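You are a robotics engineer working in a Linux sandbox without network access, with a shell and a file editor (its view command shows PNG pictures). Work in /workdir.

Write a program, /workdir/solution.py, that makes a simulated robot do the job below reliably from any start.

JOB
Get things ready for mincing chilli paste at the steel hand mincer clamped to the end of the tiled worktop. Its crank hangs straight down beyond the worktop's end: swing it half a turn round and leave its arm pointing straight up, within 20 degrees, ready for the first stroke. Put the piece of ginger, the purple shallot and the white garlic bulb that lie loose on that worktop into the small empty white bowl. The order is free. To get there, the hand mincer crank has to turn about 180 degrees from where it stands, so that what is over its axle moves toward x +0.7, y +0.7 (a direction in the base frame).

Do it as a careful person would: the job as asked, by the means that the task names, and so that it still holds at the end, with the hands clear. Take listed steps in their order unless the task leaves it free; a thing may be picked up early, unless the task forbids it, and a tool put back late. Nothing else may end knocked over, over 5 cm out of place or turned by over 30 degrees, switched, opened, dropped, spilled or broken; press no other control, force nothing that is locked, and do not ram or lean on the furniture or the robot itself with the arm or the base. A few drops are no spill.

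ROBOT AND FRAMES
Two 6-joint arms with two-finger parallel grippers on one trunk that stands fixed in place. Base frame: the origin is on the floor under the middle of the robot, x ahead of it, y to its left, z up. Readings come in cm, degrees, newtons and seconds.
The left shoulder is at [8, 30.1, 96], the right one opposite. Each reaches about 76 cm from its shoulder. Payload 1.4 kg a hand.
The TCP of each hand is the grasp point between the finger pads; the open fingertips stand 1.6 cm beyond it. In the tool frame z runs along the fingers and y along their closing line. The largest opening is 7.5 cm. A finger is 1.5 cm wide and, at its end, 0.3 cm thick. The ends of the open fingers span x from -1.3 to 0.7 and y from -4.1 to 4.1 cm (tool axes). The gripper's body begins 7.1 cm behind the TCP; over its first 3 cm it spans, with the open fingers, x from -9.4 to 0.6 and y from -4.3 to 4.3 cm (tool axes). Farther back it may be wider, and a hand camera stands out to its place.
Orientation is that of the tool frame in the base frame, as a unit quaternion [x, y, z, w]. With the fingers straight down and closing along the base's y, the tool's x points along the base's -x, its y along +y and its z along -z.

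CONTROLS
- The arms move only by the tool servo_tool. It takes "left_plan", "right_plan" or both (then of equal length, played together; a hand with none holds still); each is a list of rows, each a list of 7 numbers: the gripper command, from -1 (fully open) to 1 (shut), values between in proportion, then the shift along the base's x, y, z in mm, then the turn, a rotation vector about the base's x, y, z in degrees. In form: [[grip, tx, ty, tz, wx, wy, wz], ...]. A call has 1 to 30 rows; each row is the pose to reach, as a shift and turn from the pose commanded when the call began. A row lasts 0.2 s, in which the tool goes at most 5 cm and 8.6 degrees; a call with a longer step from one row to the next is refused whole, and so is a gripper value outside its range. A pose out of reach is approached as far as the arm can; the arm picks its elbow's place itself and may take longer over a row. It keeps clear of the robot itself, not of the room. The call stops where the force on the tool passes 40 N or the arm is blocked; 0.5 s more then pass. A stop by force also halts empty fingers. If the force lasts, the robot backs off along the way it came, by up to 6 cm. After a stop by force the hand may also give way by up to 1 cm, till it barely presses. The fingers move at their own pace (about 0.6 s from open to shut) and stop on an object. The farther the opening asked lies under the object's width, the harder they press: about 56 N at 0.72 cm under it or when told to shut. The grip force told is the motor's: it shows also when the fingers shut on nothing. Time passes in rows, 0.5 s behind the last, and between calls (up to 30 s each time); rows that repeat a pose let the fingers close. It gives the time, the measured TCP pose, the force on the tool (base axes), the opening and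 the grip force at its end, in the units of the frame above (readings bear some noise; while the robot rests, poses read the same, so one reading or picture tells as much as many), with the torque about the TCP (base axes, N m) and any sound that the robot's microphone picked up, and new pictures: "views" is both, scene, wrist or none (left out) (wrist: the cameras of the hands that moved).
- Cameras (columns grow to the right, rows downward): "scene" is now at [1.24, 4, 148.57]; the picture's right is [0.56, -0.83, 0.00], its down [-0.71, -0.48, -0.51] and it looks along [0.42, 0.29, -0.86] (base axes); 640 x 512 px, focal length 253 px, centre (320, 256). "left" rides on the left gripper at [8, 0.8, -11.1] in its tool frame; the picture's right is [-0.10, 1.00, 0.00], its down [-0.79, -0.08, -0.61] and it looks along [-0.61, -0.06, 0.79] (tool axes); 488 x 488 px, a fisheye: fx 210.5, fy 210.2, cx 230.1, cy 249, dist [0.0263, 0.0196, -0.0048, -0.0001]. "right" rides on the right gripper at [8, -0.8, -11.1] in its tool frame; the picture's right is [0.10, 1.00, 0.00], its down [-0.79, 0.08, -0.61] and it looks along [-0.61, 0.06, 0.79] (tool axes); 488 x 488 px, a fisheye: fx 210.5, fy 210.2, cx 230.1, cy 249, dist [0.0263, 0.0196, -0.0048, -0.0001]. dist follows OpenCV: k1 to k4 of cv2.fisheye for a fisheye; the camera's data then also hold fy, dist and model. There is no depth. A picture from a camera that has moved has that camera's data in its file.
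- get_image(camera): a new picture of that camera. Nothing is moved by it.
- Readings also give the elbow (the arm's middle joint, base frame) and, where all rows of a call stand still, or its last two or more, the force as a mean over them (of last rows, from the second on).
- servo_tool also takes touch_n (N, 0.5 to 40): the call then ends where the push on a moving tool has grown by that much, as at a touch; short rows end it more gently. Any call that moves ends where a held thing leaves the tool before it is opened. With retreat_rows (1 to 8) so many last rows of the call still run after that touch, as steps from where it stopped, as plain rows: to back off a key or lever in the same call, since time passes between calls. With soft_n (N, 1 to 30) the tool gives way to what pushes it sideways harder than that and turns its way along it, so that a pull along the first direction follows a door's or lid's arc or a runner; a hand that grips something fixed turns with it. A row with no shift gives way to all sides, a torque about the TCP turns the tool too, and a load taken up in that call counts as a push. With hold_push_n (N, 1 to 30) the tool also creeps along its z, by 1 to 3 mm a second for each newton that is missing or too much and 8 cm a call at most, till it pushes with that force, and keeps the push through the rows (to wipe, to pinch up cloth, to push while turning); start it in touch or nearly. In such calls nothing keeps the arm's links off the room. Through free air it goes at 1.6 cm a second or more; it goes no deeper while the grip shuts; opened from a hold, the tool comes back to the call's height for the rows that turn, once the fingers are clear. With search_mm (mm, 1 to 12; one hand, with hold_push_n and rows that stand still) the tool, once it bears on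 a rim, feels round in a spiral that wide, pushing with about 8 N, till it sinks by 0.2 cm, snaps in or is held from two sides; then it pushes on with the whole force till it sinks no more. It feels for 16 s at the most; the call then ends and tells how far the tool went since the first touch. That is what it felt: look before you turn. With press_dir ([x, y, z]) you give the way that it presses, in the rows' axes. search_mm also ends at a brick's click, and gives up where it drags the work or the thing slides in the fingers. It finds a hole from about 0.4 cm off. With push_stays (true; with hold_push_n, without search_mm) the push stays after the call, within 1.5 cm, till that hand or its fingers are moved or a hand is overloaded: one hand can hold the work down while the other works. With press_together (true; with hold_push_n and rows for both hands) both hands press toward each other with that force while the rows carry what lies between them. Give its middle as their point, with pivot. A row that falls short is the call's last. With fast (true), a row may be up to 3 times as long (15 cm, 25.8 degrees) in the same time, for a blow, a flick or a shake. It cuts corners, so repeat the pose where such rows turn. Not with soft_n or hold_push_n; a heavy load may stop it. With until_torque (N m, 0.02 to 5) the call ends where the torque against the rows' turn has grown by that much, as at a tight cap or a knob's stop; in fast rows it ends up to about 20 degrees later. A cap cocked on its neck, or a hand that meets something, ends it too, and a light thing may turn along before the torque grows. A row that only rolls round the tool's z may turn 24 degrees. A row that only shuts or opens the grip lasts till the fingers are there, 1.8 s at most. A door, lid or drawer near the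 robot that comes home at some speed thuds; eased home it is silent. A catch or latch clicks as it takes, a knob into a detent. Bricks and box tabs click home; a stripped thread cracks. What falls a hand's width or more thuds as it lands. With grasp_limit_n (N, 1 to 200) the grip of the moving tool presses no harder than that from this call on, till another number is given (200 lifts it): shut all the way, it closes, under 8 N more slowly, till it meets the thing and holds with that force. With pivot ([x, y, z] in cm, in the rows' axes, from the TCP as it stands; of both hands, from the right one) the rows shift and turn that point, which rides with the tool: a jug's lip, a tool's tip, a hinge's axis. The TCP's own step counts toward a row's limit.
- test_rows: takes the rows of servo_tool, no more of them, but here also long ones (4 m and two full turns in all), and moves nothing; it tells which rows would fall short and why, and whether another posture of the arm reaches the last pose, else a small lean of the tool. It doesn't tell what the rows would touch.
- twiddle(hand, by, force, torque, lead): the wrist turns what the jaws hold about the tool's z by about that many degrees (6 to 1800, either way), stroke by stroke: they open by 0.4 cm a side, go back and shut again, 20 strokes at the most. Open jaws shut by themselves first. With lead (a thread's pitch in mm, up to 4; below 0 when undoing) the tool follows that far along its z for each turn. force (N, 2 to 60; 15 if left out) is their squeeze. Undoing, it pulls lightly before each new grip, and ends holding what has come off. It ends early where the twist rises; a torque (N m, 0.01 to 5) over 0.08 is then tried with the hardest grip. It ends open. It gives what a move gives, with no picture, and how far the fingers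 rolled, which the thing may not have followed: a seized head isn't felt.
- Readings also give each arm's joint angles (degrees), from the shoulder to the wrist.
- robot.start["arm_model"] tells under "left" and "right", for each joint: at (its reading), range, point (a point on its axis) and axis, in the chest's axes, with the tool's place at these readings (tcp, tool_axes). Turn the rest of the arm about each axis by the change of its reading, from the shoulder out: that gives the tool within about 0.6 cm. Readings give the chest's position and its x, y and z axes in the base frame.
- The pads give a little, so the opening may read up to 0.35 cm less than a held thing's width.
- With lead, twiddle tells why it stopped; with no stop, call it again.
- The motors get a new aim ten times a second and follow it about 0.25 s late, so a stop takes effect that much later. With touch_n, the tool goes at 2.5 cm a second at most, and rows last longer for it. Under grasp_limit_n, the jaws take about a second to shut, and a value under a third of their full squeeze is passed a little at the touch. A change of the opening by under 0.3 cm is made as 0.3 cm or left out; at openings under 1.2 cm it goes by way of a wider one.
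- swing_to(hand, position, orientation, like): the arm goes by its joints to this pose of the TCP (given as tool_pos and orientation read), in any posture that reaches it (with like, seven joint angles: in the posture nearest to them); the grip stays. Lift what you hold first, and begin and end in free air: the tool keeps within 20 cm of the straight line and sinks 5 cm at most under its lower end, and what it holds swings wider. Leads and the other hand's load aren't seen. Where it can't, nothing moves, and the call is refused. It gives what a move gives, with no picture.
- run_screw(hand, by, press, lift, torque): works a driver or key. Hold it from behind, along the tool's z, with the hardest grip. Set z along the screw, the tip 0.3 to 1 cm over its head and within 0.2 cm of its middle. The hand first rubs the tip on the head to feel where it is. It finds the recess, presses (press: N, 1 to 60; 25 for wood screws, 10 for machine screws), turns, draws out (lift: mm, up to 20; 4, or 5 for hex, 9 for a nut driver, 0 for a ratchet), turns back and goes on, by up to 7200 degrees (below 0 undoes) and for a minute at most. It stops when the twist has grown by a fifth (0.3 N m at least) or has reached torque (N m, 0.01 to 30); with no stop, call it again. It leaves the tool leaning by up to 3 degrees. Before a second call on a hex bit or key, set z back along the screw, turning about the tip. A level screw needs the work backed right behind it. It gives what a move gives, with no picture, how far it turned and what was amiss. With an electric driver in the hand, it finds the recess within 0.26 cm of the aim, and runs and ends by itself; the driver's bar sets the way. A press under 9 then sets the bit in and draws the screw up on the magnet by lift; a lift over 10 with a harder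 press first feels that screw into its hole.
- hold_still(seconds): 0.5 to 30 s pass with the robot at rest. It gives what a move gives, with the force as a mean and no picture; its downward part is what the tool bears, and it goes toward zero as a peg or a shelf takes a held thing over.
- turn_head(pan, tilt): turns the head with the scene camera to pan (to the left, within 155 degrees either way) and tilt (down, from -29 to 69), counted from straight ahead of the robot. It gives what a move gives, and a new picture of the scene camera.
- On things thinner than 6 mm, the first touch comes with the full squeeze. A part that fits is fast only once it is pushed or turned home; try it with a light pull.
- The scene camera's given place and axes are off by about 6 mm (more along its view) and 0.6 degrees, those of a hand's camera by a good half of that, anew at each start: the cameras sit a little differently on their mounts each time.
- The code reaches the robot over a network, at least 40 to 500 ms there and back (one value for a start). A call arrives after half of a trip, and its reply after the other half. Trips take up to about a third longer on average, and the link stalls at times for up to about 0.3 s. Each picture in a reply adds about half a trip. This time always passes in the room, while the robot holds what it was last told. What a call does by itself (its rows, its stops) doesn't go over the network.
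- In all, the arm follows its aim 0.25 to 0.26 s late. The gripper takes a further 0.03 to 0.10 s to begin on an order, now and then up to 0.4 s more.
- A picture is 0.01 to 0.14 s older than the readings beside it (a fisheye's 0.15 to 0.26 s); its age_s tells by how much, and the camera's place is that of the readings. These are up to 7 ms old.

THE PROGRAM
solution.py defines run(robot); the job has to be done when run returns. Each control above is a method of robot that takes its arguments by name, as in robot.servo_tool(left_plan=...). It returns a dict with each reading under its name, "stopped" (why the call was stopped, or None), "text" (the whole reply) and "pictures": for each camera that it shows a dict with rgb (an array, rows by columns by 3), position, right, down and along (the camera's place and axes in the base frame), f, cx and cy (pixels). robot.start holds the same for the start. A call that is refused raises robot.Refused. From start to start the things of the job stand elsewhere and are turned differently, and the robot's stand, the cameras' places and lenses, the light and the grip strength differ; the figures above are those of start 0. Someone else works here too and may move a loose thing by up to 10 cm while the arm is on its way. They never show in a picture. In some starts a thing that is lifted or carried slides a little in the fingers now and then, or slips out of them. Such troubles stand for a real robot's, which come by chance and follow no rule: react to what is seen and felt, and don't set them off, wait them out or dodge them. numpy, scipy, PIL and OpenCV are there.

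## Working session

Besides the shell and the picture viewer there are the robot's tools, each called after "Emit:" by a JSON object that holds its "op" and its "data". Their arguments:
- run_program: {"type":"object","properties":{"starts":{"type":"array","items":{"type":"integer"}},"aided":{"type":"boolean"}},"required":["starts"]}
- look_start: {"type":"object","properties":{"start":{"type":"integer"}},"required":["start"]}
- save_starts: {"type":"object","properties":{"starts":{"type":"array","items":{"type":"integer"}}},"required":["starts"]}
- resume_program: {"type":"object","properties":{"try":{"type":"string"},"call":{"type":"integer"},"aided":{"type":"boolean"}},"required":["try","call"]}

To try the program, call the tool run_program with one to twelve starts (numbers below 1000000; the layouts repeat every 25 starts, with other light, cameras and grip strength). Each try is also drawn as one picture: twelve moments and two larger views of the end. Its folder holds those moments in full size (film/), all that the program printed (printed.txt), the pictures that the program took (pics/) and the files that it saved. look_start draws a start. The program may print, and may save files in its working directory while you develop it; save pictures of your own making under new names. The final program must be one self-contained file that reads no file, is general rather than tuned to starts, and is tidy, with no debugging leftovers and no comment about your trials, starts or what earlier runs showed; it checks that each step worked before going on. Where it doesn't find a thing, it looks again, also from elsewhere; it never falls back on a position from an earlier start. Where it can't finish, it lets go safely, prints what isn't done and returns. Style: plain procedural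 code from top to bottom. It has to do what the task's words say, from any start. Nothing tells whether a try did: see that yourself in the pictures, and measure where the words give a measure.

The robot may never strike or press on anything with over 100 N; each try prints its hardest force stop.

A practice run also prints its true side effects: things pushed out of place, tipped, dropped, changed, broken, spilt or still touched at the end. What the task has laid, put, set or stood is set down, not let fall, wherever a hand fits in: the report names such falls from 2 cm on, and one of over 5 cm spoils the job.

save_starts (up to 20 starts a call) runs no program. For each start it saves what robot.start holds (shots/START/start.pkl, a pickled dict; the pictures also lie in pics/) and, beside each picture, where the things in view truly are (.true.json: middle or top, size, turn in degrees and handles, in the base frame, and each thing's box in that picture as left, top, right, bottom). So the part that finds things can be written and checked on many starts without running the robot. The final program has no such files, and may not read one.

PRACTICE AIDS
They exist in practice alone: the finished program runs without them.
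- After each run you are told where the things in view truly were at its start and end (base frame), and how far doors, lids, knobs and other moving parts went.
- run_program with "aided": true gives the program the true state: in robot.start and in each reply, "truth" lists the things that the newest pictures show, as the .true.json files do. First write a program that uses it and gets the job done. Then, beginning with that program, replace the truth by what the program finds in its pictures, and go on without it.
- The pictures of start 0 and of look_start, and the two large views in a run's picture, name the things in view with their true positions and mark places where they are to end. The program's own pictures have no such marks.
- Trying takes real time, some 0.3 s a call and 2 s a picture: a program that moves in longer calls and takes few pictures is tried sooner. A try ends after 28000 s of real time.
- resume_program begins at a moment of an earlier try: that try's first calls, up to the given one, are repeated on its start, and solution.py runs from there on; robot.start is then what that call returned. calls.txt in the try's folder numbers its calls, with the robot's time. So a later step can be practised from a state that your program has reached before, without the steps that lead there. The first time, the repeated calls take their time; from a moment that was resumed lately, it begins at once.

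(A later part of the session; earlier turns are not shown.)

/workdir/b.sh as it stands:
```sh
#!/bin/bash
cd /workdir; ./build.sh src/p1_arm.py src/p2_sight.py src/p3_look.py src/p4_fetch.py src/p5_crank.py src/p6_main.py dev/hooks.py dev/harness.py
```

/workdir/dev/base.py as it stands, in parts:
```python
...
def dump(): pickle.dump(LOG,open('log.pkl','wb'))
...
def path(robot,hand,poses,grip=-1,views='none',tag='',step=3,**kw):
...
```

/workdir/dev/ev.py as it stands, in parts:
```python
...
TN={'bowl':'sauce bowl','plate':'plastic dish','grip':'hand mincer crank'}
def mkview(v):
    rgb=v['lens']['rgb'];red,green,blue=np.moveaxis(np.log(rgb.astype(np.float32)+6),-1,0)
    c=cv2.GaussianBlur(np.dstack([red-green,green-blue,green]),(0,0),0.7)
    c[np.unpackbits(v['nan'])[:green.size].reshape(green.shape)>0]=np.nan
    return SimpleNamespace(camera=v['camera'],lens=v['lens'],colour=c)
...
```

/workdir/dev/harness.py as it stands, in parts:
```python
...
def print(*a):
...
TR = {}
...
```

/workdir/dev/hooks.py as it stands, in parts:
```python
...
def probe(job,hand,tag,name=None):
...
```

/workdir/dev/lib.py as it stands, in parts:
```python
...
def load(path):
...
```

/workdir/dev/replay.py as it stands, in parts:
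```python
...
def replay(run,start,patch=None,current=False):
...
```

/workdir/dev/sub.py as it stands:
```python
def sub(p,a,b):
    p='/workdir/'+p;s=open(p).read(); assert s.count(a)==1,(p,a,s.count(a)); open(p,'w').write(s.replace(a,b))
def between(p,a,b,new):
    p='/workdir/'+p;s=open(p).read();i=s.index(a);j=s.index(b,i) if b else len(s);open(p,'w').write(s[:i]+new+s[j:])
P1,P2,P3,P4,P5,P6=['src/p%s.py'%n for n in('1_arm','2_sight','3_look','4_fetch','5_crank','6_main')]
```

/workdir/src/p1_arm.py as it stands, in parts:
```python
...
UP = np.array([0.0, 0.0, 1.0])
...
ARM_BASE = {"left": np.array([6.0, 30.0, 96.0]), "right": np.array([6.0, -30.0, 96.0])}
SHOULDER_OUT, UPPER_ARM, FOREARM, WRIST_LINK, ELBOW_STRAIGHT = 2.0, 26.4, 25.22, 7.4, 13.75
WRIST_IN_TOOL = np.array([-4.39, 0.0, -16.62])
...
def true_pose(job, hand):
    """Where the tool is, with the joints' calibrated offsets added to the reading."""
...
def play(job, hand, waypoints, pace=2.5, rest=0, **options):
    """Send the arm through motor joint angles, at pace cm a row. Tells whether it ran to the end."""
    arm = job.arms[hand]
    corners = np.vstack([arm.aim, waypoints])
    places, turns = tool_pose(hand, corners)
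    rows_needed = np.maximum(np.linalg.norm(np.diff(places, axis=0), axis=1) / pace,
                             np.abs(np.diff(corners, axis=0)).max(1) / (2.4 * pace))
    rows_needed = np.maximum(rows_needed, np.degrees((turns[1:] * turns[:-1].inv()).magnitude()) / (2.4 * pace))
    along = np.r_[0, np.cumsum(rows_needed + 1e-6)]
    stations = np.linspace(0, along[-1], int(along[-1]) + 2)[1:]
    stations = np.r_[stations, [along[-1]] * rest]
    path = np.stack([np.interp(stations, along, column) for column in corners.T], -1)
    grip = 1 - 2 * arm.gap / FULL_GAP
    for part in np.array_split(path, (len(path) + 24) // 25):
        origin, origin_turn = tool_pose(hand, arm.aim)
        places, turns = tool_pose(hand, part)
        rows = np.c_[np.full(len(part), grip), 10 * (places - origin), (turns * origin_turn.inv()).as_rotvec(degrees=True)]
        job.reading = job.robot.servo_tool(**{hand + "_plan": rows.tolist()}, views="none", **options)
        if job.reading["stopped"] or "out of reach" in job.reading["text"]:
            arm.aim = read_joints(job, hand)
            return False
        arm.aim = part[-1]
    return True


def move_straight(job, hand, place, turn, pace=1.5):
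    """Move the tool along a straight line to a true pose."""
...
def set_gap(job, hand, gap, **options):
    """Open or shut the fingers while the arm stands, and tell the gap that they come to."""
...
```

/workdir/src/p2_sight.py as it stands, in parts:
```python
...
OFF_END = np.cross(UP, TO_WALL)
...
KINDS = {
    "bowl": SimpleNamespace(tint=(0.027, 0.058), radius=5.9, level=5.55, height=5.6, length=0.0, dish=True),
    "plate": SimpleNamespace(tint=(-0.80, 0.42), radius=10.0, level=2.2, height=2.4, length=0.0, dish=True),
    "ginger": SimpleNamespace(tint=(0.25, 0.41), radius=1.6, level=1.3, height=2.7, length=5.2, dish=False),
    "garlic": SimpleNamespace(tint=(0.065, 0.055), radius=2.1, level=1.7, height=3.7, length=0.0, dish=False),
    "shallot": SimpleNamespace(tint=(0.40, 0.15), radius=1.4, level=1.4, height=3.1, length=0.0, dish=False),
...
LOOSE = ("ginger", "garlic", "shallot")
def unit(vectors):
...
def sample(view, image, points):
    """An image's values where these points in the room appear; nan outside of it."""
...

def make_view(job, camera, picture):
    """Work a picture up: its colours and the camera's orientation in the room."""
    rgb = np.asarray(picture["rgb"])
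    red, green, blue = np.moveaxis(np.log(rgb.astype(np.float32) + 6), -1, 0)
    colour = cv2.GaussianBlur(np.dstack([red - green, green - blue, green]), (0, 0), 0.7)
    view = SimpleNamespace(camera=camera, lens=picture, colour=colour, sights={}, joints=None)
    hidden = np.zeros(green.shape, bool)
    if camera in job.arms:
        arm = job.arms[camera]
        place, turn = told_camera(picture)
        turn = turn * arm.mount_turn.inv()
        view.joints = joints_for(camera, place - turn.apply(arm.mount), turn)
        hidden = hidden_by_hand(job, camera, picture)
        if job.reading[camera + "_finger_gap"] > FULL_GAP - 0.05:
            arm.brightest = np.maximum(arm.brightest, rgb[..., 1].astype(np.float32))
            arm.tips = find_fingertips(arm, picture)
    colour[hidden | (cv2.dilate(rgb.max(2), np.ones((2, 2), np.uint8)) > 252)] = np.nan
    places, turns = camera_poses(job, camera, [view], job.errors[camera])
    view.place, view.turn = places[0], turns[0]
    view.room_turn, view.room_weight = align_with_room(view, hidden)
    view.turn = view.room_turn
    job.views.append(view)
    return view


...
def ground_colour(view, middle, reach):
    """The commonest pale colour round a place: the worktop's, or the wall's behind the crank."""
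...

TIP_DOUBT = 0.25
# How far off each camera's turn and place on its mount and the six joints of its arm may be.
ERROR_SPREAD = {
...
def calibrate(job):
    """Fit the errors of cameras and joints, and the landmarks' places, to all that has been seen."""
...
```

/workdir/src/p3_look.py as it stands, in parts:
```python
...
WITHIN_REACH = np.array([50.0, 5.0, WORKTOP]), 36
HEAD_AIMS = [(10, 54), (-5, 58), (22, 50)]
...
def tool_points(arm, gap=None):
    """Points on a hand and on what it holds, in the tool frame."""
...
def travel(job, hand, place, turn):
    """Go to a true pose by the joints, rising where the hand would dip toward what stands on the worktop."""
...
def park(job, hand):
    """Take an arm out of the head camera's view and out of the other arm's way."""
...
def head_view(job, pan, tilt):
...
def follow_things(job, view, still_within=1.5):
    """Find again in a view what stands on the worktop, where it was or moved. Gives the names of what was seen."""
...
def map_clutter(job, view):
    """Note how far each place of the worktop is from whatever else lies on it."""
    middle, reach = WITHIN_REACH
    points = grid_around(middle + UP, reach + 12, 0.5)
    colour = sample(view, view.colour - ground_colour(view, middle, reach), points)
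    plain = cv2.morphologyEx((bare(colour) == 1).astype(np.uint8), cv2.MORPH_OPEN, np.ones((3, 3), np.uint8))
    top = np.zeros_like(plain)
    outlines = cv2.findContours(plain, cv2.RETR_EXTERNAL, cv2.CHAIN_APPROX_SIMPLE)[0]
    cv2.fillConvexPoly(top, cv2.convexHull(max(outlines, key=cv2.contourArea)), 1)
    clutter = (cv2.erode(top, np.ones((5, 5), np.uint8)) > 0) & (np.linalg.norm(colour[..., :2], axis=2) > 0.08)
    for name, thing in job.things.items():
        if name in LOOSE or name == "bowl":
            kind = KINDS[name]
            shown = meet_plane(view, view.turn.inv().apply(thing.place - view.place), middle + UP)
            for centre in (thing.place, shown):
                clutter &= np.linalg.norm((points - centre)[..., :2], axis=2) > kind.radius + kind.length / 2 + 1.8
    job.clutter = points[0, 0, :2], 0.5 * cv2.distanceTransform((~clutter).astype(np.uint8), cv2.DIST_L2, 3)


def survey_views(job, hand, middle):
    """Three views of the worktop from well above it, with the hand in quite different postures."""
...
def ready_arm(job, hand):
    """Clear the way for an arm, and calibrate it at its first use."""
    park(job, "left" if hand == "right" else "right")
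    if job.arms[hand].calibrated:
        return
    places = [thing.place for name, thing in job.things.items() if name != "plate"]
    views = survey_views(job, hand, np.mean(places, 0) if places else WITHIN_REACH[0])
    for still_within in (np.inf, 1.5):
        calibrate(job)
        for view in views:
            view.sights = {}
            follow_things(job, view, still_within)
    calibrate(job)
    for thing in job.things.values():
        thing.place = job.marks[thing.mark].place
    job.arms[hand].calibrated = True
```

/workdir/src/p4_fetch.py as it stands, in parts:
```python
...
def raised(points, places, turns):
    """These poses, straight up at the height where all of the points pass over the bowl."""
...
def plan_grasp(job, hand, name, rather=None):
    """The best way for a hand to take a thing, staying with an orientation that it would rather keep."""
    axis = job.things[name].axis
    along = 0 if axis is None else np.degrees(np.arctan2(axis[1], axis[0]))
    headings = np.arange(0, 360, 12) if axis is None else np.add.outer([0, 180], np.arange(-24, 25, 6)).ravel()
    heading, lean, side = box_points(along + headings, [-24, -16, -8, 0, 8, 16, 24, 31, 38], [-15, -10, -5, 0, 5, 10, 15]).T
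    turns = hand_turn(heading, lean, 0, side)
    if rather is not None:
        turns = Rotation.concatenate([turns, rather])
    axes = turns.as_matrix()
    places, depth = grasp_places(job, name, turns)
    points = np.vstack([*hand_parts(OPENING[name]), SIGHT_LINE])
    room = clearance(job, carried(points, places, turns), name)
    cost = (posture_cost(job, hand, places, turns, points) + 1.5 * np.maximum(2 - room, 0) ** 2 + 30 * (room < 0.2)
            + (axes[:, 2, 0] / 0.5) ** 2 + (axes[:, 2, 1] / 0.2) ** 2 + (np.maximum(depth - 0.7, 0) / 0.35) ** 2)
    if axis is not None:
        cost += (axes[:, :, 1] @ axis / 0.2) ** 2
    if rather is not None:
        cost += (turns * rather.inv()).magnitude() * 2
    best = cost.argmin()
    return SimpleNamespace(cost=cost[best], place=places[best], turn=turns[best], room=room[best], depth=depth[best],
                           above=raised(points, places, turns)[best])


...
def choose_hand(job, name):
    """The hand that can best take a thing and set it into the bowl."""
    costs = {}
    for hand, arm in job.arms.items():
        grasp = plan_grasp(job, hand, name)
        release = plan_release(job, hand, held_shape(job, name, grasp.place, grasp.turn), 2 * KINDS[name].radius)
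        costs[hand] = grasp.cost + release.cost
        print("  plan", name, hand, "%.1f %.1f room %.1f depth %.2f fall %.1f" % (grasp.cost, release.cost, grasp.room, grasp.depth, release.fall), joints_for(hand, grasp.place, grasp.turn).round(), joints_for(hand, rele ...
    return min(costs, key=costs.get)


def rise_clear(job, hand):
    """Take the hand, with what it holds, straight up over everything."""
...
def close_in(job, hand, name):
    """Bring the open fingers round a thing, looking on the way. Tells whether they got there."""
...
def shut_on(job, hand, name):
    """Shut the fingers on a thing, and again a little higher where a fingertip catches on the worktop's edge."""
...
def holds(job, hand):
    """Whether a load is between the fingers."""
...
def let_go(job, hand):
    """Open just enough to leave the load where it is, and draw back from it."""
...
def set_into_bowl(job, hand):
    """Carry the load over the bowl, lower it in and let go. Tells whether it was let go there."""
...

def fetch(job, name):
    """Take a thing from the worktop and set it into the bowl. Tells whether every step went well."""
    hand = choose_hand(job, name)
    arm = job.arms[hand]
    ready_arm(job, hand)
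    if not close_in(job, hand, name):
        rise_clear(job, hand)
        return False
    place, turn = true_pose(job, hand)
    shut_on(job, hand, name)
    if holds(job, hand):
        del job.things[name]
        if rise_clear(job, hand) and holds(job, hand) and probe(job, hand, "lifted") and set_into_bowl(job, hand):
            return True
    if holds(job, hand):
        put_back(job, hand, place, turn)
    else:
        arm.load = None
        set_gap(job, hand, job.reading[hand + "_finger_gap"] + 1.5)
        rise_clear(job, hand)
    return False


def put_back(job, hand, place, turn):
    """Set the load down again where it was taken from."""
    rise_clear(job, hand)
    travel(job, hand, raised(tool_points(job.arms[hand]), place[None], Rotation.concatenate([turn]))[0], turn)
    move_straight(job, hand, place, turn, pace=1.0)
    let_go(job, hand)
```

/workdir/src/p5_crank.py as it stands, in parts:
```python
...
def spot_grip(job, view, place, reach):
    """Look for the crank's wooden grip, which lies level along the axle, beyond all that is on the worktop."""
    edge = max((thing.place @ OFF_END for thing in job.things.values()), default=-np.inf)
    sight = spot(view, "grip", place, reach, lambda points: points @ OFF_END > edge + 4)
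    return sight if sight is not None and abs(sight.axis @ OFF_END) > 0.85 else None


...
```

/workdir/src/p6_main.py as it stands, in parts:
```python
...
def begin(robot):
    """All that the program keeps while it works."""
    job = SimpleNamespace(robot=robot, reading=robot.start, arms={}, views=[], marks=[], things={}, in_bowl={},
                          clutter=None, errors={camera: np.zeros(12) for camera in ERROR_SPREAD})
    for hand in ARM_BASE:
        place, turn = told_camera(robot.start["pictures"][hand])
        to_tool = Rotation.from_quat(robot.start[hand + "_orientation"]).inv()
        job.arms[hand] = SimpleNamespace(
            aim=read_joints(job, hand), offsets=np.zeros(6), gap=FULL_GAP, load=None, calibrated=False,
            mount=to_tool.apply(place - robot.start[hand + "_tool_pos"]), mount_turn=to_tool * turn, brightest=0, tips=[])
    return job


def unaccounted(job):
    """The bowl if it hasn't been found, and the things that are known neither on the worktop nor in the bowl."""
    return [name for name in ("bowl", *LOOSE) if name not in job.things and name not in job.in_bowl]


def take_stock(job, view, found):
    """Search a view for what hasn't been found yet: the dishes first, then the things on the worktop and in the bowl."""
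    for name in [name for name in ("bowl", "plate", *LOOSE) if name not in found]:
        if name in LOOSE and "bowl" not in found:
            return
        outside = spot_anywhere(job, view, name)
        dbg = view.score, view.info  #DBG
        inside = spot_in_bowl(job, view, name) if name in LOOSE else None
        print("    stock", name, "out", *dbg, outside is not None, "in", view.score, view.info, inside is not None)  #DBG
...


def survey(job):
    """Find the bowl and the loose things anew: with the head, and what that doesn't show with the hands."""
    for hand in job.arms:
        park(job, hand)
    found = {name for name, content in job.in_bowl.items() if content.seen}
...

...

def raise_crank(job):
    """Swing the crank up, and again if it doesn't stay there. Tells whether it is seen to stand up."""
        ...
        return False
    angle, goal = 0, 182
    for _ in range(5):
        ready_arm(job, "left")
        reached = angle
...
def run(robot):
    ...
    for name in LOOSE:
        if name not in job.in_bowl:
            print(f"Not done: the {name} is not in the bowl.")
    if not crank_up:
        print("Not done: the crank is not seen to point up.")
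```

```bash
cd /workdir; python3 - <<'E'
import sys;sys.path.insert(0,'dev')
from sub import *
sub(P2,'''def make_view(job, camera, picture):
    """Work a picture up: its colours and the camera's orientation in the room."""
    rgb = np.asarray(picture["rgb"])
    red, green, blue = np.moveaxis(np.log(rgb.astype(np.float32) + 6), -1, 0)
    colour = cv2.GaussianBlur(np.dstack([red - green, green - blue, green]), (0, 0), 0.7)
    view = SimpleNamespace(camera=camera, lens=picture, colour=colour, sights={}, joints=None)
    hidden = np.zeros(green.shape, bool)
''','''def colours_of(rgb, hidden):
    """Tint and log brightness of each pixel. Thin highlights are filled in; wide ones and hidden pixels are nan."""
    red, green, blue = np.moveaxis(np.log(rgb.astype(np.float32) + 6), -1, 0)
    usable = (rgb.max(2) < 253).astype(np.float32)[..., None]
    total = cv2.GaussianBlur(np.dstack([red - green, green - blue, green, np.ones_like(green)]) * usable, (0, 0), 0.7)
    colour = total[..., :3] / np.maximum(total[..., 3:], 1e-6)
    colour[hidden | (total[..., 3] < FILL)] = np.nan
    return colour


FILL = 0.1
def make_view(job, camera, picture):
    """Work a picture up: its colours and the camera's orientation in the room."""
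    rgb = np.asarray(picture["rgb"])
    view = SimpleNamespace(camera=camera, lens=picture, sights={}, joints=None)
    hidden = np.zeros(rgb.shape[:2], bool)
''')
sub(P2,'''    colour[hidden | (cv2.dilate(rgb.max(2), np.ones((2, 2), np.uint8)) > 252)] = np.nan
''','''    view.colour = colours_of(rgb, hidden)
''')
E
cat > dev/mkset.py <<'E'
from replay import *
import io,contextlib,copy
from multiprocessing import Pool
def one(a):
    run,s=a.split(':');rec=[];V={};H={}
    def patch(G):
        sp=G['spot'];al=G['align_with_room']
        def align(view,hidden):
            H[id(view)]=np.packbits(hidden);return al(view,hidden)
        def spot(view,name,middle,reach,allowed=None,*bowl):
            r=sp(view,name,middle,reach,allowed,*bowl);k=id(view)
            if k not in V: V[k]=dict(lens=view.lens,nan=H[k],camera=view.camera,TR=dict(G['TR']),i=G['FAKE'].i,view=view)
            rec.append(dict(v=k,name=name,middle=middle,reach=reach,mode='free' if allowed is None else 'grip' if name=='grip' else 'in',place=view.place,turn=view.turn))
            return r
        G['spot']=spot;G['align_with_room']=align
    with contextlib.redirect_stdout(io.StringIO()): replay(run,int(s),patch)
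    for v in V.values(): del v['view']
    pickle.dump((V,rec),open('/tmp/sp/%s_%s.pkl'%(run,s),'wb'));print(a,len(V),len(rec),flush=True)
with Pool(2) as P: P.map(one,sys.argv[1:],1)
E
python3 - <<'E'
s=open('/workdir/dev/ev.py').read()
i=s.index("def mkview");j=s.index("def one")
s=s[:i]+'''import os
FILL=float(os.environ.get('FILL',0.1))
def mkview(v):
    rgb=v['lens']['rgb'];hidden=np.unpackbits(v['nan'])[:rgb[...,0].size].reshape(rgb.shape[:2])>0
    c=colours_of(rgb,hidden)
    if FILL>1:
        red,green,blue=np.moveaxis(np.log(rgb.astype(np.float32)+6),-1,0)
        c=cv2.GaussianBlur(np.dstack([red-green,green-blue,green]),(0,0),0.7);c[hidden|(cv2.dilate(rgb.max(2),np.ones((2,2),np.uint8))>252)]=np.nan
    return SimpleNamespace(camera=v['camera'],lens=v['lens'],colour=c)
'''+s[j:]
open('/workdir/dev/ev.py','w').write(s)
E
rm /tmp/sp/*; cd dev; export OMP_NUM_THREADS=1; time python3 mkset.py $(ls -d ../runs/01[78]_* ../runs/02[012]_* | sed 's#.*/##; s/_start/:/') 2>&1 | tr '\n' ';'
```

```text
017:0 26 114;017:6 30 141;018:1 26 114;018:2 30 132;018:3 25 112;018:5 28 135;018:7 36 150;018:4 53 259;020:11 27 121;020:12 32 154;020:10 61 251;020:13 29 139;020:14 35 166;020:7 49 254;020:8 30 148;020:9 32 125;021:15 28 130;021:16 28 123;021:17 25 105;021:18 26 106;021:19 26 109;021:20 28 130;022:21 25 106;022:23 28 121;022:22 28 129;022:41 28 125;022:24 38 127;022:57 28 129;
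real	5m38.483s
user	10m3.112s
sys	0m26.220s
```

```bash
cd /workdir/dev; export OMP_NUM_THREADS=1; ls /tmp/sp | wc -l; for f in 2 0.1; do echo FILL $f; FILL=$f python3 -W ignore ev.py bowl,garlic; done
```

```text
28
FILL 2
bowl free hand good 518 [0.55 0.65 0.74 0.8 ] none 273 (>.6: 40) BAD [] 0
bowl free scene good 89 [0.69 0.74 0.76 0.8 ] none 6 (>.6: 5) BAD [] 0
garlic free hand good 457 [0.68 0.8  0.92 0.94] none 68 (>.6: 12) BAD [('022_23', 13, 0.9, 2.8)] 1
garlic free scene good 51 [0.64 0.7  0.9  0.94] none 3 (>.6: 1) BAD [('020_10', 146, 0.71, 7.5), ('020_10', 161, 0.7, 7.6), ('020_10', 176, 0.69, 7.6), ('020_10', 191, 0.69, 7.6), ('020_10', 206, 0.7, 7.6), ('020_10', 221, 0.72, 7.6), ('020_10', 223, 0.71, 7.5)] 7
garlic in hand good 54 [0.44 0.48 0.65 0.73] none 1 (>.6: 0) BAD [('022_21', 69, 0.74, 2.9), ('022_21', 100, 0.7, 3.0)] 2
garlic in scene good 17 [0.41 0.56 0.74 0.79] none 46 (>.6: 1) BAD [] 0
FILL 0.1
bowl free hand good 532 [0.55 0.65 0.73 0.8 ] none 259 (>.6: 29) BAD [] 0
bowl free scene good 95 [0.69 0.73 0.76 0.8 ] none 0 (>.6: 0) BAD [] 0
garlic free hand good 457 [0.68 0.8  0.92 0.94] none 68 (>.6: 12) BAD [('022_23', 13, 0.9, 2.8)] 1
garlic free scene good 50 [0.65 0.71 0.9  0.94] none 4 (>.6: 2) BAD [('020_10', 146, 0.71, 7.5), ('020_10', 161, 0.7, 7.6), ('020_10', 176, 0.69, 7.6), ('020_10', 191, 0.69, 7.6), ('020_10', 206, 0.7, 7.6), ('020_10', 221, 0.72, 7.6), ('020_10', 223, 0.71, 7.5)] 7
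garlic in hand good 54 [0.44 0.48 0.65 0.73] none 1 (>.6: 0) BAD [('022_21', 69, 0.74, 2.9), ('022_21', 100, 0.7, 3.0)] 2
garlic in scene good 17 [0.41 0.56 0.73 0.79] none 46 (>.6: 1) BAD [] 0
```

```bash
cd /workdir; python3 - <<'E'
import sys;sys.path.insert(0,'dev')
from sub import *
sub(P2,'total[..., 3] < FILL','total[..., 3] < 0.1')
sub(P2,'FILL = 0.1\n','')
sub(P2,'''TIP_DOUBT = 0.25
''','''TIP_DOUBT = 0.25  # degrees by which a fingertip's ray may be off
''')
sub(P5,'''    return sight if sight is not None and abs(sight.axis @ OFF_END) > 0.85 else None
''','''    if sight is None or abs(unit(np.cross(view.turn.apply(sight.ray), sight.axis)) @ OFF_END) > 0.3:
        return None
    return sight
''')
sub(P1,'''        job.reading = job.robot.servo_tool(**{hand + "_plan": rows.tolist()}, views="none", **options)
''','''        try:
            job.reading = job.robot.servo_tool(**{hand + "_plan": rows.tolist()}, views="none", **options)
        except job.robot.Refused:
            print("STOP refused")  #DBG
            return False
''')
sub(P4,'''    if rather is not None:
        cost += (turns * rather.inv()).magnitude() * 2
    best = cost.argmin()
''','''    if rather is not None:
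        cost += (turns * rather.inv()).magnitude() * 2
    for failed in job.arms[hand].failed[name]:
        cost += 2 * ((turns * failed.inv()).magnitude() < 0.5)
    best = cost.argmin()
''')
sub(P4,'''    for hand, arm in job.arms.items():
        grasp = plan_grasp''','''    for hand in job.arms:
        grasp = plan_grasp''')
sub(P4,'''        costs[hand] = grasp.cost + release.cost
''','''        costs[hand] = grasp.cost + release.cost + 2 * len(job.arms[hand].failed[name])
''')
between(P4,'def fetch(job, name):',None,'''def put_back(job, hand, place, turn):
    """Set the load down again where it was taken from."""
    rise_clear(job, hand)
    travel(job, hand, raised(tool_points(job.arms[hand]), place[None], Rotation.concatenate([turn]))[0], turn)
    move_straight(job, hand, place, turn, pace=1.0)
    let_go(job, hand)


def fetch(job, name):
    """Take a thing from the worktop and set it into the bowl. Tells whether every step went well."""
    hand = choose_hand(job, name)
    arm = job.arms[hand]
    park(job, OTHER[hand])
    fake_move(job, name)  #DBG
    arrived = close_in(job, hand, name)
    place, turn = true_pose(job, hand)
    if arrived:
        shut_on(job, hand, name)
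    if holds(job, hand):
        del job.things[name]
        rise_clear(job, hand)
        probe(job, hand, "lifted")  #DBG
        if holds(job, hand) and set_into_bowl(job, hand):
            return True
    arm.failed[name].append(turn)
    if holds(job, hand):
        put_back(job, hand, place, turn)
    else:
        arm.load = None
        rise_clear(job, hand)
    return False
''')
sub(P1,'''SHOULDER_OUT, UPPER''','''OTHER = {"left": "right", "right": "left"}
SHOULDER_OUT, UPPER''')
sub(P3,'''    park(job, "left" if hand == "right" else "right")
''','''    park(job, OTHER[hand])
''')
sub(P6,'''            mount=to_tool.apply(place - robot.start[hand + "_tool_pos"]), mount_turn=to_tool * turn, brightest=0, tips=[])
''','''            mount=to_tool.apply(place - robot.start[hand + "_tool_pos"]), mount_turn=to_tool * turn,
            brightest=0, tips=[], failed={name: [] for name in LOOSE})
''')
between(P6,'def unaccounted(job):','def take_stock','')
between(P6,'def survey(job):','def raise_crank','''def worktop_views(job):
    """Views of the worktop, one after another: the head's with the arms out of its way, then those of each hand."""
    for hand in job.arms:
        park(job, hand)
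    for pan, tilt in HEAD_AIMS:
        yield head_view(job, pan, tilt)
    for hand in job.arms:
        ready_arm(job, hand)
        for view in survey_views(job, hand, job.things["bowl"].place if "bowl" in job.things else WITHIN_REACH[0]):
            follow_things(job, view)
            yield view


def survey(job):
    """Find the bowl and the loose things anew, from one view after another till all of them are found."""
    found, overview = {name for name, content in job.in_bowl.items() if content.seen}, None
    for view in worktop_views(job):
        overview = overview or view
        calibrate(job)
        take_stock(job, view, found)
        job.things = {name: thing for name, thing in job.things.items() if name in found}
        if found >= {"bowl", *LOOSE}:
            break
    map_clutter(job, overview)


def fill_bowl(job):
    """Fetch the loose things, those that have given trouble last, till a fresh look shows none on the worktop."""
    survey(job)
    for hand in reversed(job.arms):
        ready_arm(job, hand)
    for _ in range(8):
        left_out = [name for name in LOOSE if name in job.things]
        print("survey", job.reading["clock"], list(job.things), {k: v.seen for k, v in job.in_bowl.items()})  #DBG
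        if not left_out or "bowl" not in job.things:
            return
        for name in sorted(left_out, key=lambda name: sum(len(arm.failed[name]) for arm in job.arms.values())):
            if not fetch(job, name):
                print("FETCH FAILED", name)  #DBG
                break
        survey(job)


''')
sub(P6,'''        if name not in job.in_bowl:
            print(f"Not done: the {name} is not in the bowl.")
''','''        if name not in job.in_bowl or not job.in_bowl[name].seen:
            print(f"Not done: the {name} is not seen in the bowl.")
''')
sub(P3,'''    colour = sample(view, view.colour - ground_colour(view, middle, reach), points)
''','''    ground = ground_colour(view, middle, reach)
    if ground is None:
        return
    colour = sample(view, view.colour - ground, points)
''')
E
sed -n '/^def map_clutter/,/^def survey_views/p' src/p3_look.py
```

```text
def map_clutter(job, view):
    """Note how far each place of the worktop is from whatever else lies on it."""
    middle, reach = WITHIN_REACH
    points = grid_around(middle + UP, reach + 12, 0.5)
    ground = ground_colour(view, middle, reach)
    if ground is None:
        return
    colour = sample(view, view.colour - ground, points)
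    plain = cv2.morphologyEx((bare(colour) == 1).astype(np.uint8), cv2.MORPH_OPEN, np.ones((3, 3), np.uint8))
    top = np.zeros_like(plain)
    outlines = cv2.findContours(plain, cv2.RETR_EXTERNAL, cv2.CHAIN_APPROX_SIMPLE)[0]
    cv2.fillConvexPoly(top, cv2.convexHull(max(outlines, key=cv2.contourArea)), 1)
    clutter = (cv2.erode(top, np.ones((5, 5), np.uint8)) > 0) & (np.linalg.norm(colour[..., :2], axis=2) > 0.08)
    for name, thing in job.things.items():
        if name in LOOSE or name == "bowl":
            kind = KINDS[name]
            shown = meet_plane(view, view.turn.inv().apply(thing.place - view.place), middle + UP)
            for centre in (thing.place, shown):
                clutter &= np.linalg.norm((points - centre)[..., :2], axis=2) > kind.radius + kind.length / 2 + 1.8
    job.clutter = points[0, 0, :2], 0.5 * cv2.distanceTransform((~clutter).astype(np.uint8), cv2.DIST_L2, 3)


def survey_views(job, hand, middle):
```

```bash
cd /workdir; python3 - <<'E'
import sys;sys.path.insert(0,'dev')
from sub import *
sub(P4,'''def put_back(job, hand, place, turn):
    """Set the load down again where it was taken from."""
''','''def carry_back(job, hand, place, turn):
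    """Lower the load again to where it was taken from."""
''')
sub(P4,'''    move_straight(job, hand, place, turn, pace=1.0)
    let_go(job, hand)


def fetch''','''    move_straight(job, hand, place, turn, pace=1.0)


def fetch''')
sub(P4,'''        put_back(job, hand, place, turn)
    else:
        arm.load = None
        rise_clear(job, hand)
    return False
''','''        carry_back(job, hand, place, turn)
    let_go(job, hand)
    return False
''')
sub(P4,'''    hand = choose_hand(job, name)
    arm = job.arms[hand]
    park''','''    hand = choose_hand(job, name)
    park''')
sub(P4,'''    arm.failed[name].append(turn)
''','''    job.arms[hand].failed[name].append(turn)
''')
sub(P4,'''        probe(job, hand, "lifted")  #DBG
''','''        probe(job, hand, "lifted")  #DBG
        fake_slip(job, hand)  #DBG
''')
sub(P6,'''    angle, goal = 0, 182
''','''    angle, goal = 0, 182
    goal = fake_goal(job, goal)  #DBG
''')
E
cat >> dev/hooks.py <<'E'

FAKE_ON='msg'
DONE=set()
def rng(job):
    if not hasattr(job,'rng'): job.rng=np.random.default_rng(int(abs(sum(job.robot.start['left_tool_pos'])*100)))
    return job.rng
def ghost(job,name):
    r=rng(job);t=job.things[name]
    for _ in range(200):
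        a=r.uniform(0,6.28);p=t.place+r.uniform(3,10)*np.array([np.cos(a),np.sin(a),0])
        ok=all(np.linalg.norm((p-o.place)[:2])>KINDS[n].radius+KINDS[name].radius+2 for n,o in job.things.items() if n!=name)
        if ok and 36<p[0]<(64 if name=='bowl' else 58) and -10<p[1]<22: break
    print('STOP-FAKE move',name,(p-t.place).round(1))
    job.marks.append(SimpleNamespace(first=p,place=p));t.mark=len(job.marks)-1;t.place=p
    if t.axis is not None: t.axis=Rotation.from_rotvec(r.uniform(-1,1)*UP).apply(t.axis)
def fake_move(job,name):
    if 'm' in FAKE_ON and ('m',name) not in DONE:
        DONE.add(('m',name));ghost(job,name)
def fake_slip(job,hand):
    name=job.arms[hand].load.name;r=rng(job)
    if ('s',name) in DONE: return
    DONE.add(('s',name))
    if 's' in FAKE_ON and r.random()<0.6:
        p,R=true_pose(job,hand);f=r.uniform(0,1);q=p+f*(job.things['bowl'].place-p)*[1,1,0]
        travel(job,hand,q,R);print('STOP-FAKE slip',name,round(f,2),'from bowl',np.linalg.norm((q-job.things['bowl'].place)[:2]).round(1))
        set_gap(job,hand,job.reading[hand+'_finger_gap']+0.8);set_gap(job,hand,0)
    elif 'm' in FAKE_ON: ghost(job,'bowl')
def fake_goal(job,goal):
    return goal+rng(job).choice([-16,14]) if 'g' in FAKE_ON else goal
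E
./b.sh
```

```text
1372 solution.py
```

Emit:
{"op": "run_program", "data": {"starts": [24,23,3,16], "aided": true}}

```text
start 24: the program ran to its end; ended at 969 s after 537 calls; force stops 0; side effects: shallot on the floor; garlic on the floor; mince bowl was pushed out of place; mince bowl was dropped, not set down; garlic was dropped, not set down; ginger was dropped, not set down; picture: runs/023_start24/film.png
truly, at the start (base frame, cm): hand mincer crank middle [61.9, 49.8, 79.6], turned to 0.0 degrees (shut 0.0, open 360.0); ginger middle [52.5, 12.4, 75.2], turned 45.0 degrees; sauce bowl middle [59.3, 0.9, 76.7], turned -136.0 degrees; shallot middle [41.8, 4.0, 75.4], turned -58.0 degrees; garlic middle [47.7, -2.3, 75.8], turned -64.0 degrees; chilli middle [56.8, 24.9, 74.5], turned 165.0 degrees; chilli middle [57.1, 30.3, 74.4], turned 6.0 degrees; chilli middle [62.0, 34.5, 74.5], turned -109.0 degrees
truly, at the end (base frame, cm): hand mincer crank middle [61.1, 48.9, 79.7], turned to 8.0 degrees (shut 0.0, open 360.0); ginger middle [61.4, -2.2, 76.7], turned -68.0 degrees; sauce bowl middle [61.7, -1.7, 76.7], turned -94.0 degrees; shallot middle [39.8, 43.5, 1.2], turned 1.0 degrees; chilli middle [57.1, 30.3, 74.4], turned 6.0 degrees; chilli middle [56.8, 24.9, 74.5], turned 165.0 degrees; chilli middle [62.0, 34.5, 74.5], turned -109.0 degrees
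truly, parts that move: hand mincer crank turns from 0 (shut) to 360 (open) degrees: 0 at the start, -37.9 to 167.5 on the way, 8 at the end; dry goods cupboard left door turns from 0 (shut) to 105 (open) degrees: 0 at the start, 0 to 0 on the way, 0 at the end
STOP-FAKE move ginger [-6.8  2.3  0. ]
FETCH FAILED ginger
STOP-FAKE move garlic [ 0.9 -4.7  0. ]
STOP-FAKE slip garlic 0.93 from bowl 0.8
FETCH FAILED garlic
STOP-FAKE move shallot [ 7.9 -5.9  0. ]
STOP-FAKE slip shallot 0.34 from bowl 12.2
FETCH FAILED shallot
STOP-FAKE slip ginger 0.58 from bowl 6.0
FETCH FAILED ginger
FETCH FAILED garlic
FETCH FAILED ginger
FETCH FAILED garlic
Not done: the garlic is not seen in the bowl.
Not done: the crank is not seen to point up.

start 23: the program ran to its end; ended at 376 s after 251 calls; force stops 0; side effects: none; picture: runs/023_start23/film.png
truly, at the start (base frame, cm): hand mincer crank middle [61.9, 49.8, 79.6], turned to 0.0 degrees (shut 0.0, open 360.0); ginger middle [48.0, 16.6, 75.2], turned 38.0 degrees; sauce bowl middle [66.5, -5.5, 76.7], turned -43.0 degrees; shallot middle [55.2, 6.8, 75.4], turned 52.0 degrees; garlic middle [42.1, 6.4, 75.8], turned -17.0 degrees; chilli middle [57.1, 30.3, 74.4], turned 6.0 degrees; chilli middle [56.8, 24.9, 74.5], turned 165.0 degrees; chilli middle [62.0, 34.5, 74.5], turned -109.0 degrees; chilli middle [66.7, 23.7, 75.2], turned -150.0 degrees; chilli middle [69.1, 22.8, 75.3], turned 40.0 degrees; plastic dish middle [69.3, 21.2, 75.0], turned -135.0 degrees
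truly, at the end (base frame, cm): hand mincer crank middle [62.9, 50.8, 97.2], turned to 549.1 degrees (shut 0.0, open 360.0); ginger middle [63.4, -4.3, 76.9], turned 79.0 degrees; sauce bowl middle [65.5, -4.9, 76.7], turned -46.0 degrees; shallot middle [66.1, -6.9, 76.6], turned -151.0 degrees; garlic middle [67.7, -3.6, 77.2], turned -113.0 degrees; chilli middle [57.1, 30.3, 74.4], turned 6.0 degrees; chilli middle [56.8, 24.9, 74.5], turned 165.0 degrees; chilli middle [62.0, 34.5, 74.5], turned -109.0 degrees; chilli middle [66.7, 23.7, 75.2], turned -150.0 degrees
truly, parts that move: hand mincer crank turns from 0 (shut) to 360 (open) degrees: 0 at the start, 0 to 549.1 on the way, 549.1 at the end
STOP-FAKE move ginger [ 5.1 -0.4  0. ]
FETCH FAILED ginger
STOP-FAKE move garlic [ 4.6 -5.3  0. ]
STOP-FAKE move bowl [-5.8 -0.2  0. ]
STOP-FAKE move shallot [-4.9 -1.1  0. ]
STOP-FAKE slip shallot 0.56 from bowl 7.3
FETCH FAILED shallot
STOP-FAKE move bowl [-3.9 -3.7  0. ]

start 3: the program ran to its end; ended at 557 s after 359 calls; force stops 0; side effects: none; picture: runs/023_start3/film.png
truly, at the start (base frame, cm): hand mincer crank middle [58.4, 53.3, 79.6], turned to 0.0 degrees (shut 0.0, open 360.0); ginger middle [42.4, 12.6, 75.2], turned 55.0 degrees; sauce bowl middle [62.8, 2.8, 76.7], turned 128.0 degrees; shallot middle [37.1, 5.7, 75.4], turned 77.0 degrees; garlic middle [45.0, 3.2, 75.8], turned 81.0 degrees; chilli middle [53.2, 28.5, 74.5], turned 165.0 degrees; chilli middle [53.6, 33.8, 74.4], turned 6.0 degrees; chilli middle [58.5, 38.0, 74.5], turned -109.0 degrees; chilli middle [63.1, 27.2, 75.2], turned -150.0 degrees; chilli middle [65.6, 26.3, 75.3], turned 40.0 degrees; plastic dish middle [65.8, 24.7,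 75.0], turned -135.0 degrees; chilli middle [66.4, 23.7, 75.3], turned -131.0 degrees
truly, at the end (base frame, cm): hand mincer crank middle [57.5, 52.4, 79.7], turned to 8.5 degrees (shut 0.0, open 360.0); ginger middle [63.7, 2.2, 76.7], turned -133.0 degrees; sauce bowl middle [62.8, 2.8, 76.7], turned 129.0 degrees; shallot middle [60.0, 3.5, 76.6], turned 49.0 degrees; garlic middle [62.4, 5.6, 77.6], turned 31.0 degrees; chilli middle [53.6, 33.8, 74.4], turned 6.0 degrees; chilli middle [53.2, 28.5, 74.5], turned 165.0 degrees; chilli middle [58.5, 38.0, 74.5], turned -109.0 degrees; chilli middle [65.6, 26.3, 75.3], turned 40.0 degrees
truly, parts that move: hand mincer crank turns from 0 (shut) to 360 (open) degrees: 0 at the start, 0 to 164.4 on the way, 8.5 at the end
STOP-FAKE move ginger [ 6.1 -0.6  0. ]
STOP-FAKE move bowl [-0.2  3.2  0. ]
STOP-FAKE move garlic [4.9 0.9 0. ]
STOP-FAKE slip garlic 0.79 from bowl 3.8
STOP-REACH 81 ['left hand out of reach, approached as far as the arm can: row 3 (row 3: joint 4 at its end (1 is at the shoulder); short by 1.0 cm and 0.0 degrees)']
FETCH FAILED garlic
STOP-FAKE move shallot [ 6.5 -2.6  0. ]
STOP-FAKE move bowl [-6.8 -6.5  0. ]
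Not done: the crank is not seen to point up.

start 16: the program ran to its end; ended at 663 s after 398 calls; force stops 0; side effects: none; picture: runs/023_start16/film.png
truly, at the start (base frame, cm): hand mincer crank middle [61.9, 49.8, 79.6], turned to 0.0 degrees (shut 0.0, open 360.0); ginger middle [54.4, 14.4, 75.2], turned 118.0 degrees; sauce bowl middle [60.0, -6.6, 76.7], turned 140.0 degrees; shallot middle [48.5, 8.5, 75.4], turned 48.0 degrees; garlic middle [54.7, 3.4, 75.8], turned -179.0 degrees; chilli middle [56.8, 24.9, 74.5], turned 165.0 degrees; chilli middle [57.1, 30.3, 74.4], turned 6.0 degrees; chilli middle [62.0, 34.5, 74.5], turned -109.0 degrees; chilli middle [66.7, 23.7, 75.2], turned -150.0 degrees; chilli middle [69.1, 22.8, 75.3], turned 40.0 degrees; plastic dish middle [69.3, 21.2, 75.0], turned -135.0 degrees
truly, at the end (base frame, cm): hand mincer crank middle [61.1, 48.9, 79.6], turned to 7.6 degrees (shut 0.0, open 360.0); ginger middle [60.5, -7.8, 76.9], turned -131.0 degrees; sauce bowl middle [59.6, -6.6, 76.7], turned 136.0 degrees; shallot middle [57.5, -7.0, 76.7], turned -40.0 degrees; garlic middle [59.3, -4.0, 77.3], turned 155.0 degrees; chilli middle [57.1, 30.3, 74.4], turned 6.0 degrees; chilli middle [56.8, 24.9, 74.5], turned 165.0 degrees; chilli middle [62.0, 34.5, 74.5], turned -109.0 degrees
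truly, parts that move: hand mincer crank turns from 0 (shut) to 360 (open) degrees: 0 at the start, -2.4 to 161.7 on the way, 7.6 at the end
STOP-FAKE move ginger [0.3 3.7 0. ]
STOP-FAKE slip ginger 0.2 from bowl 18.3
FETCH FAILED ginger
STOP-FAKE move garlic [-3.7  0.2  0. ]
STOP-FAKE slip garlic 0.46 from bowl 6.3
FETCH FAILED garlic
STOP-FAKE move shallot [-6.8  0.9  0. ]
STOP-FAKE slip shallot 0.65 from bowl 6.7
FETCH FAILED shallot
Not done: the crank is not seen to point up.
```

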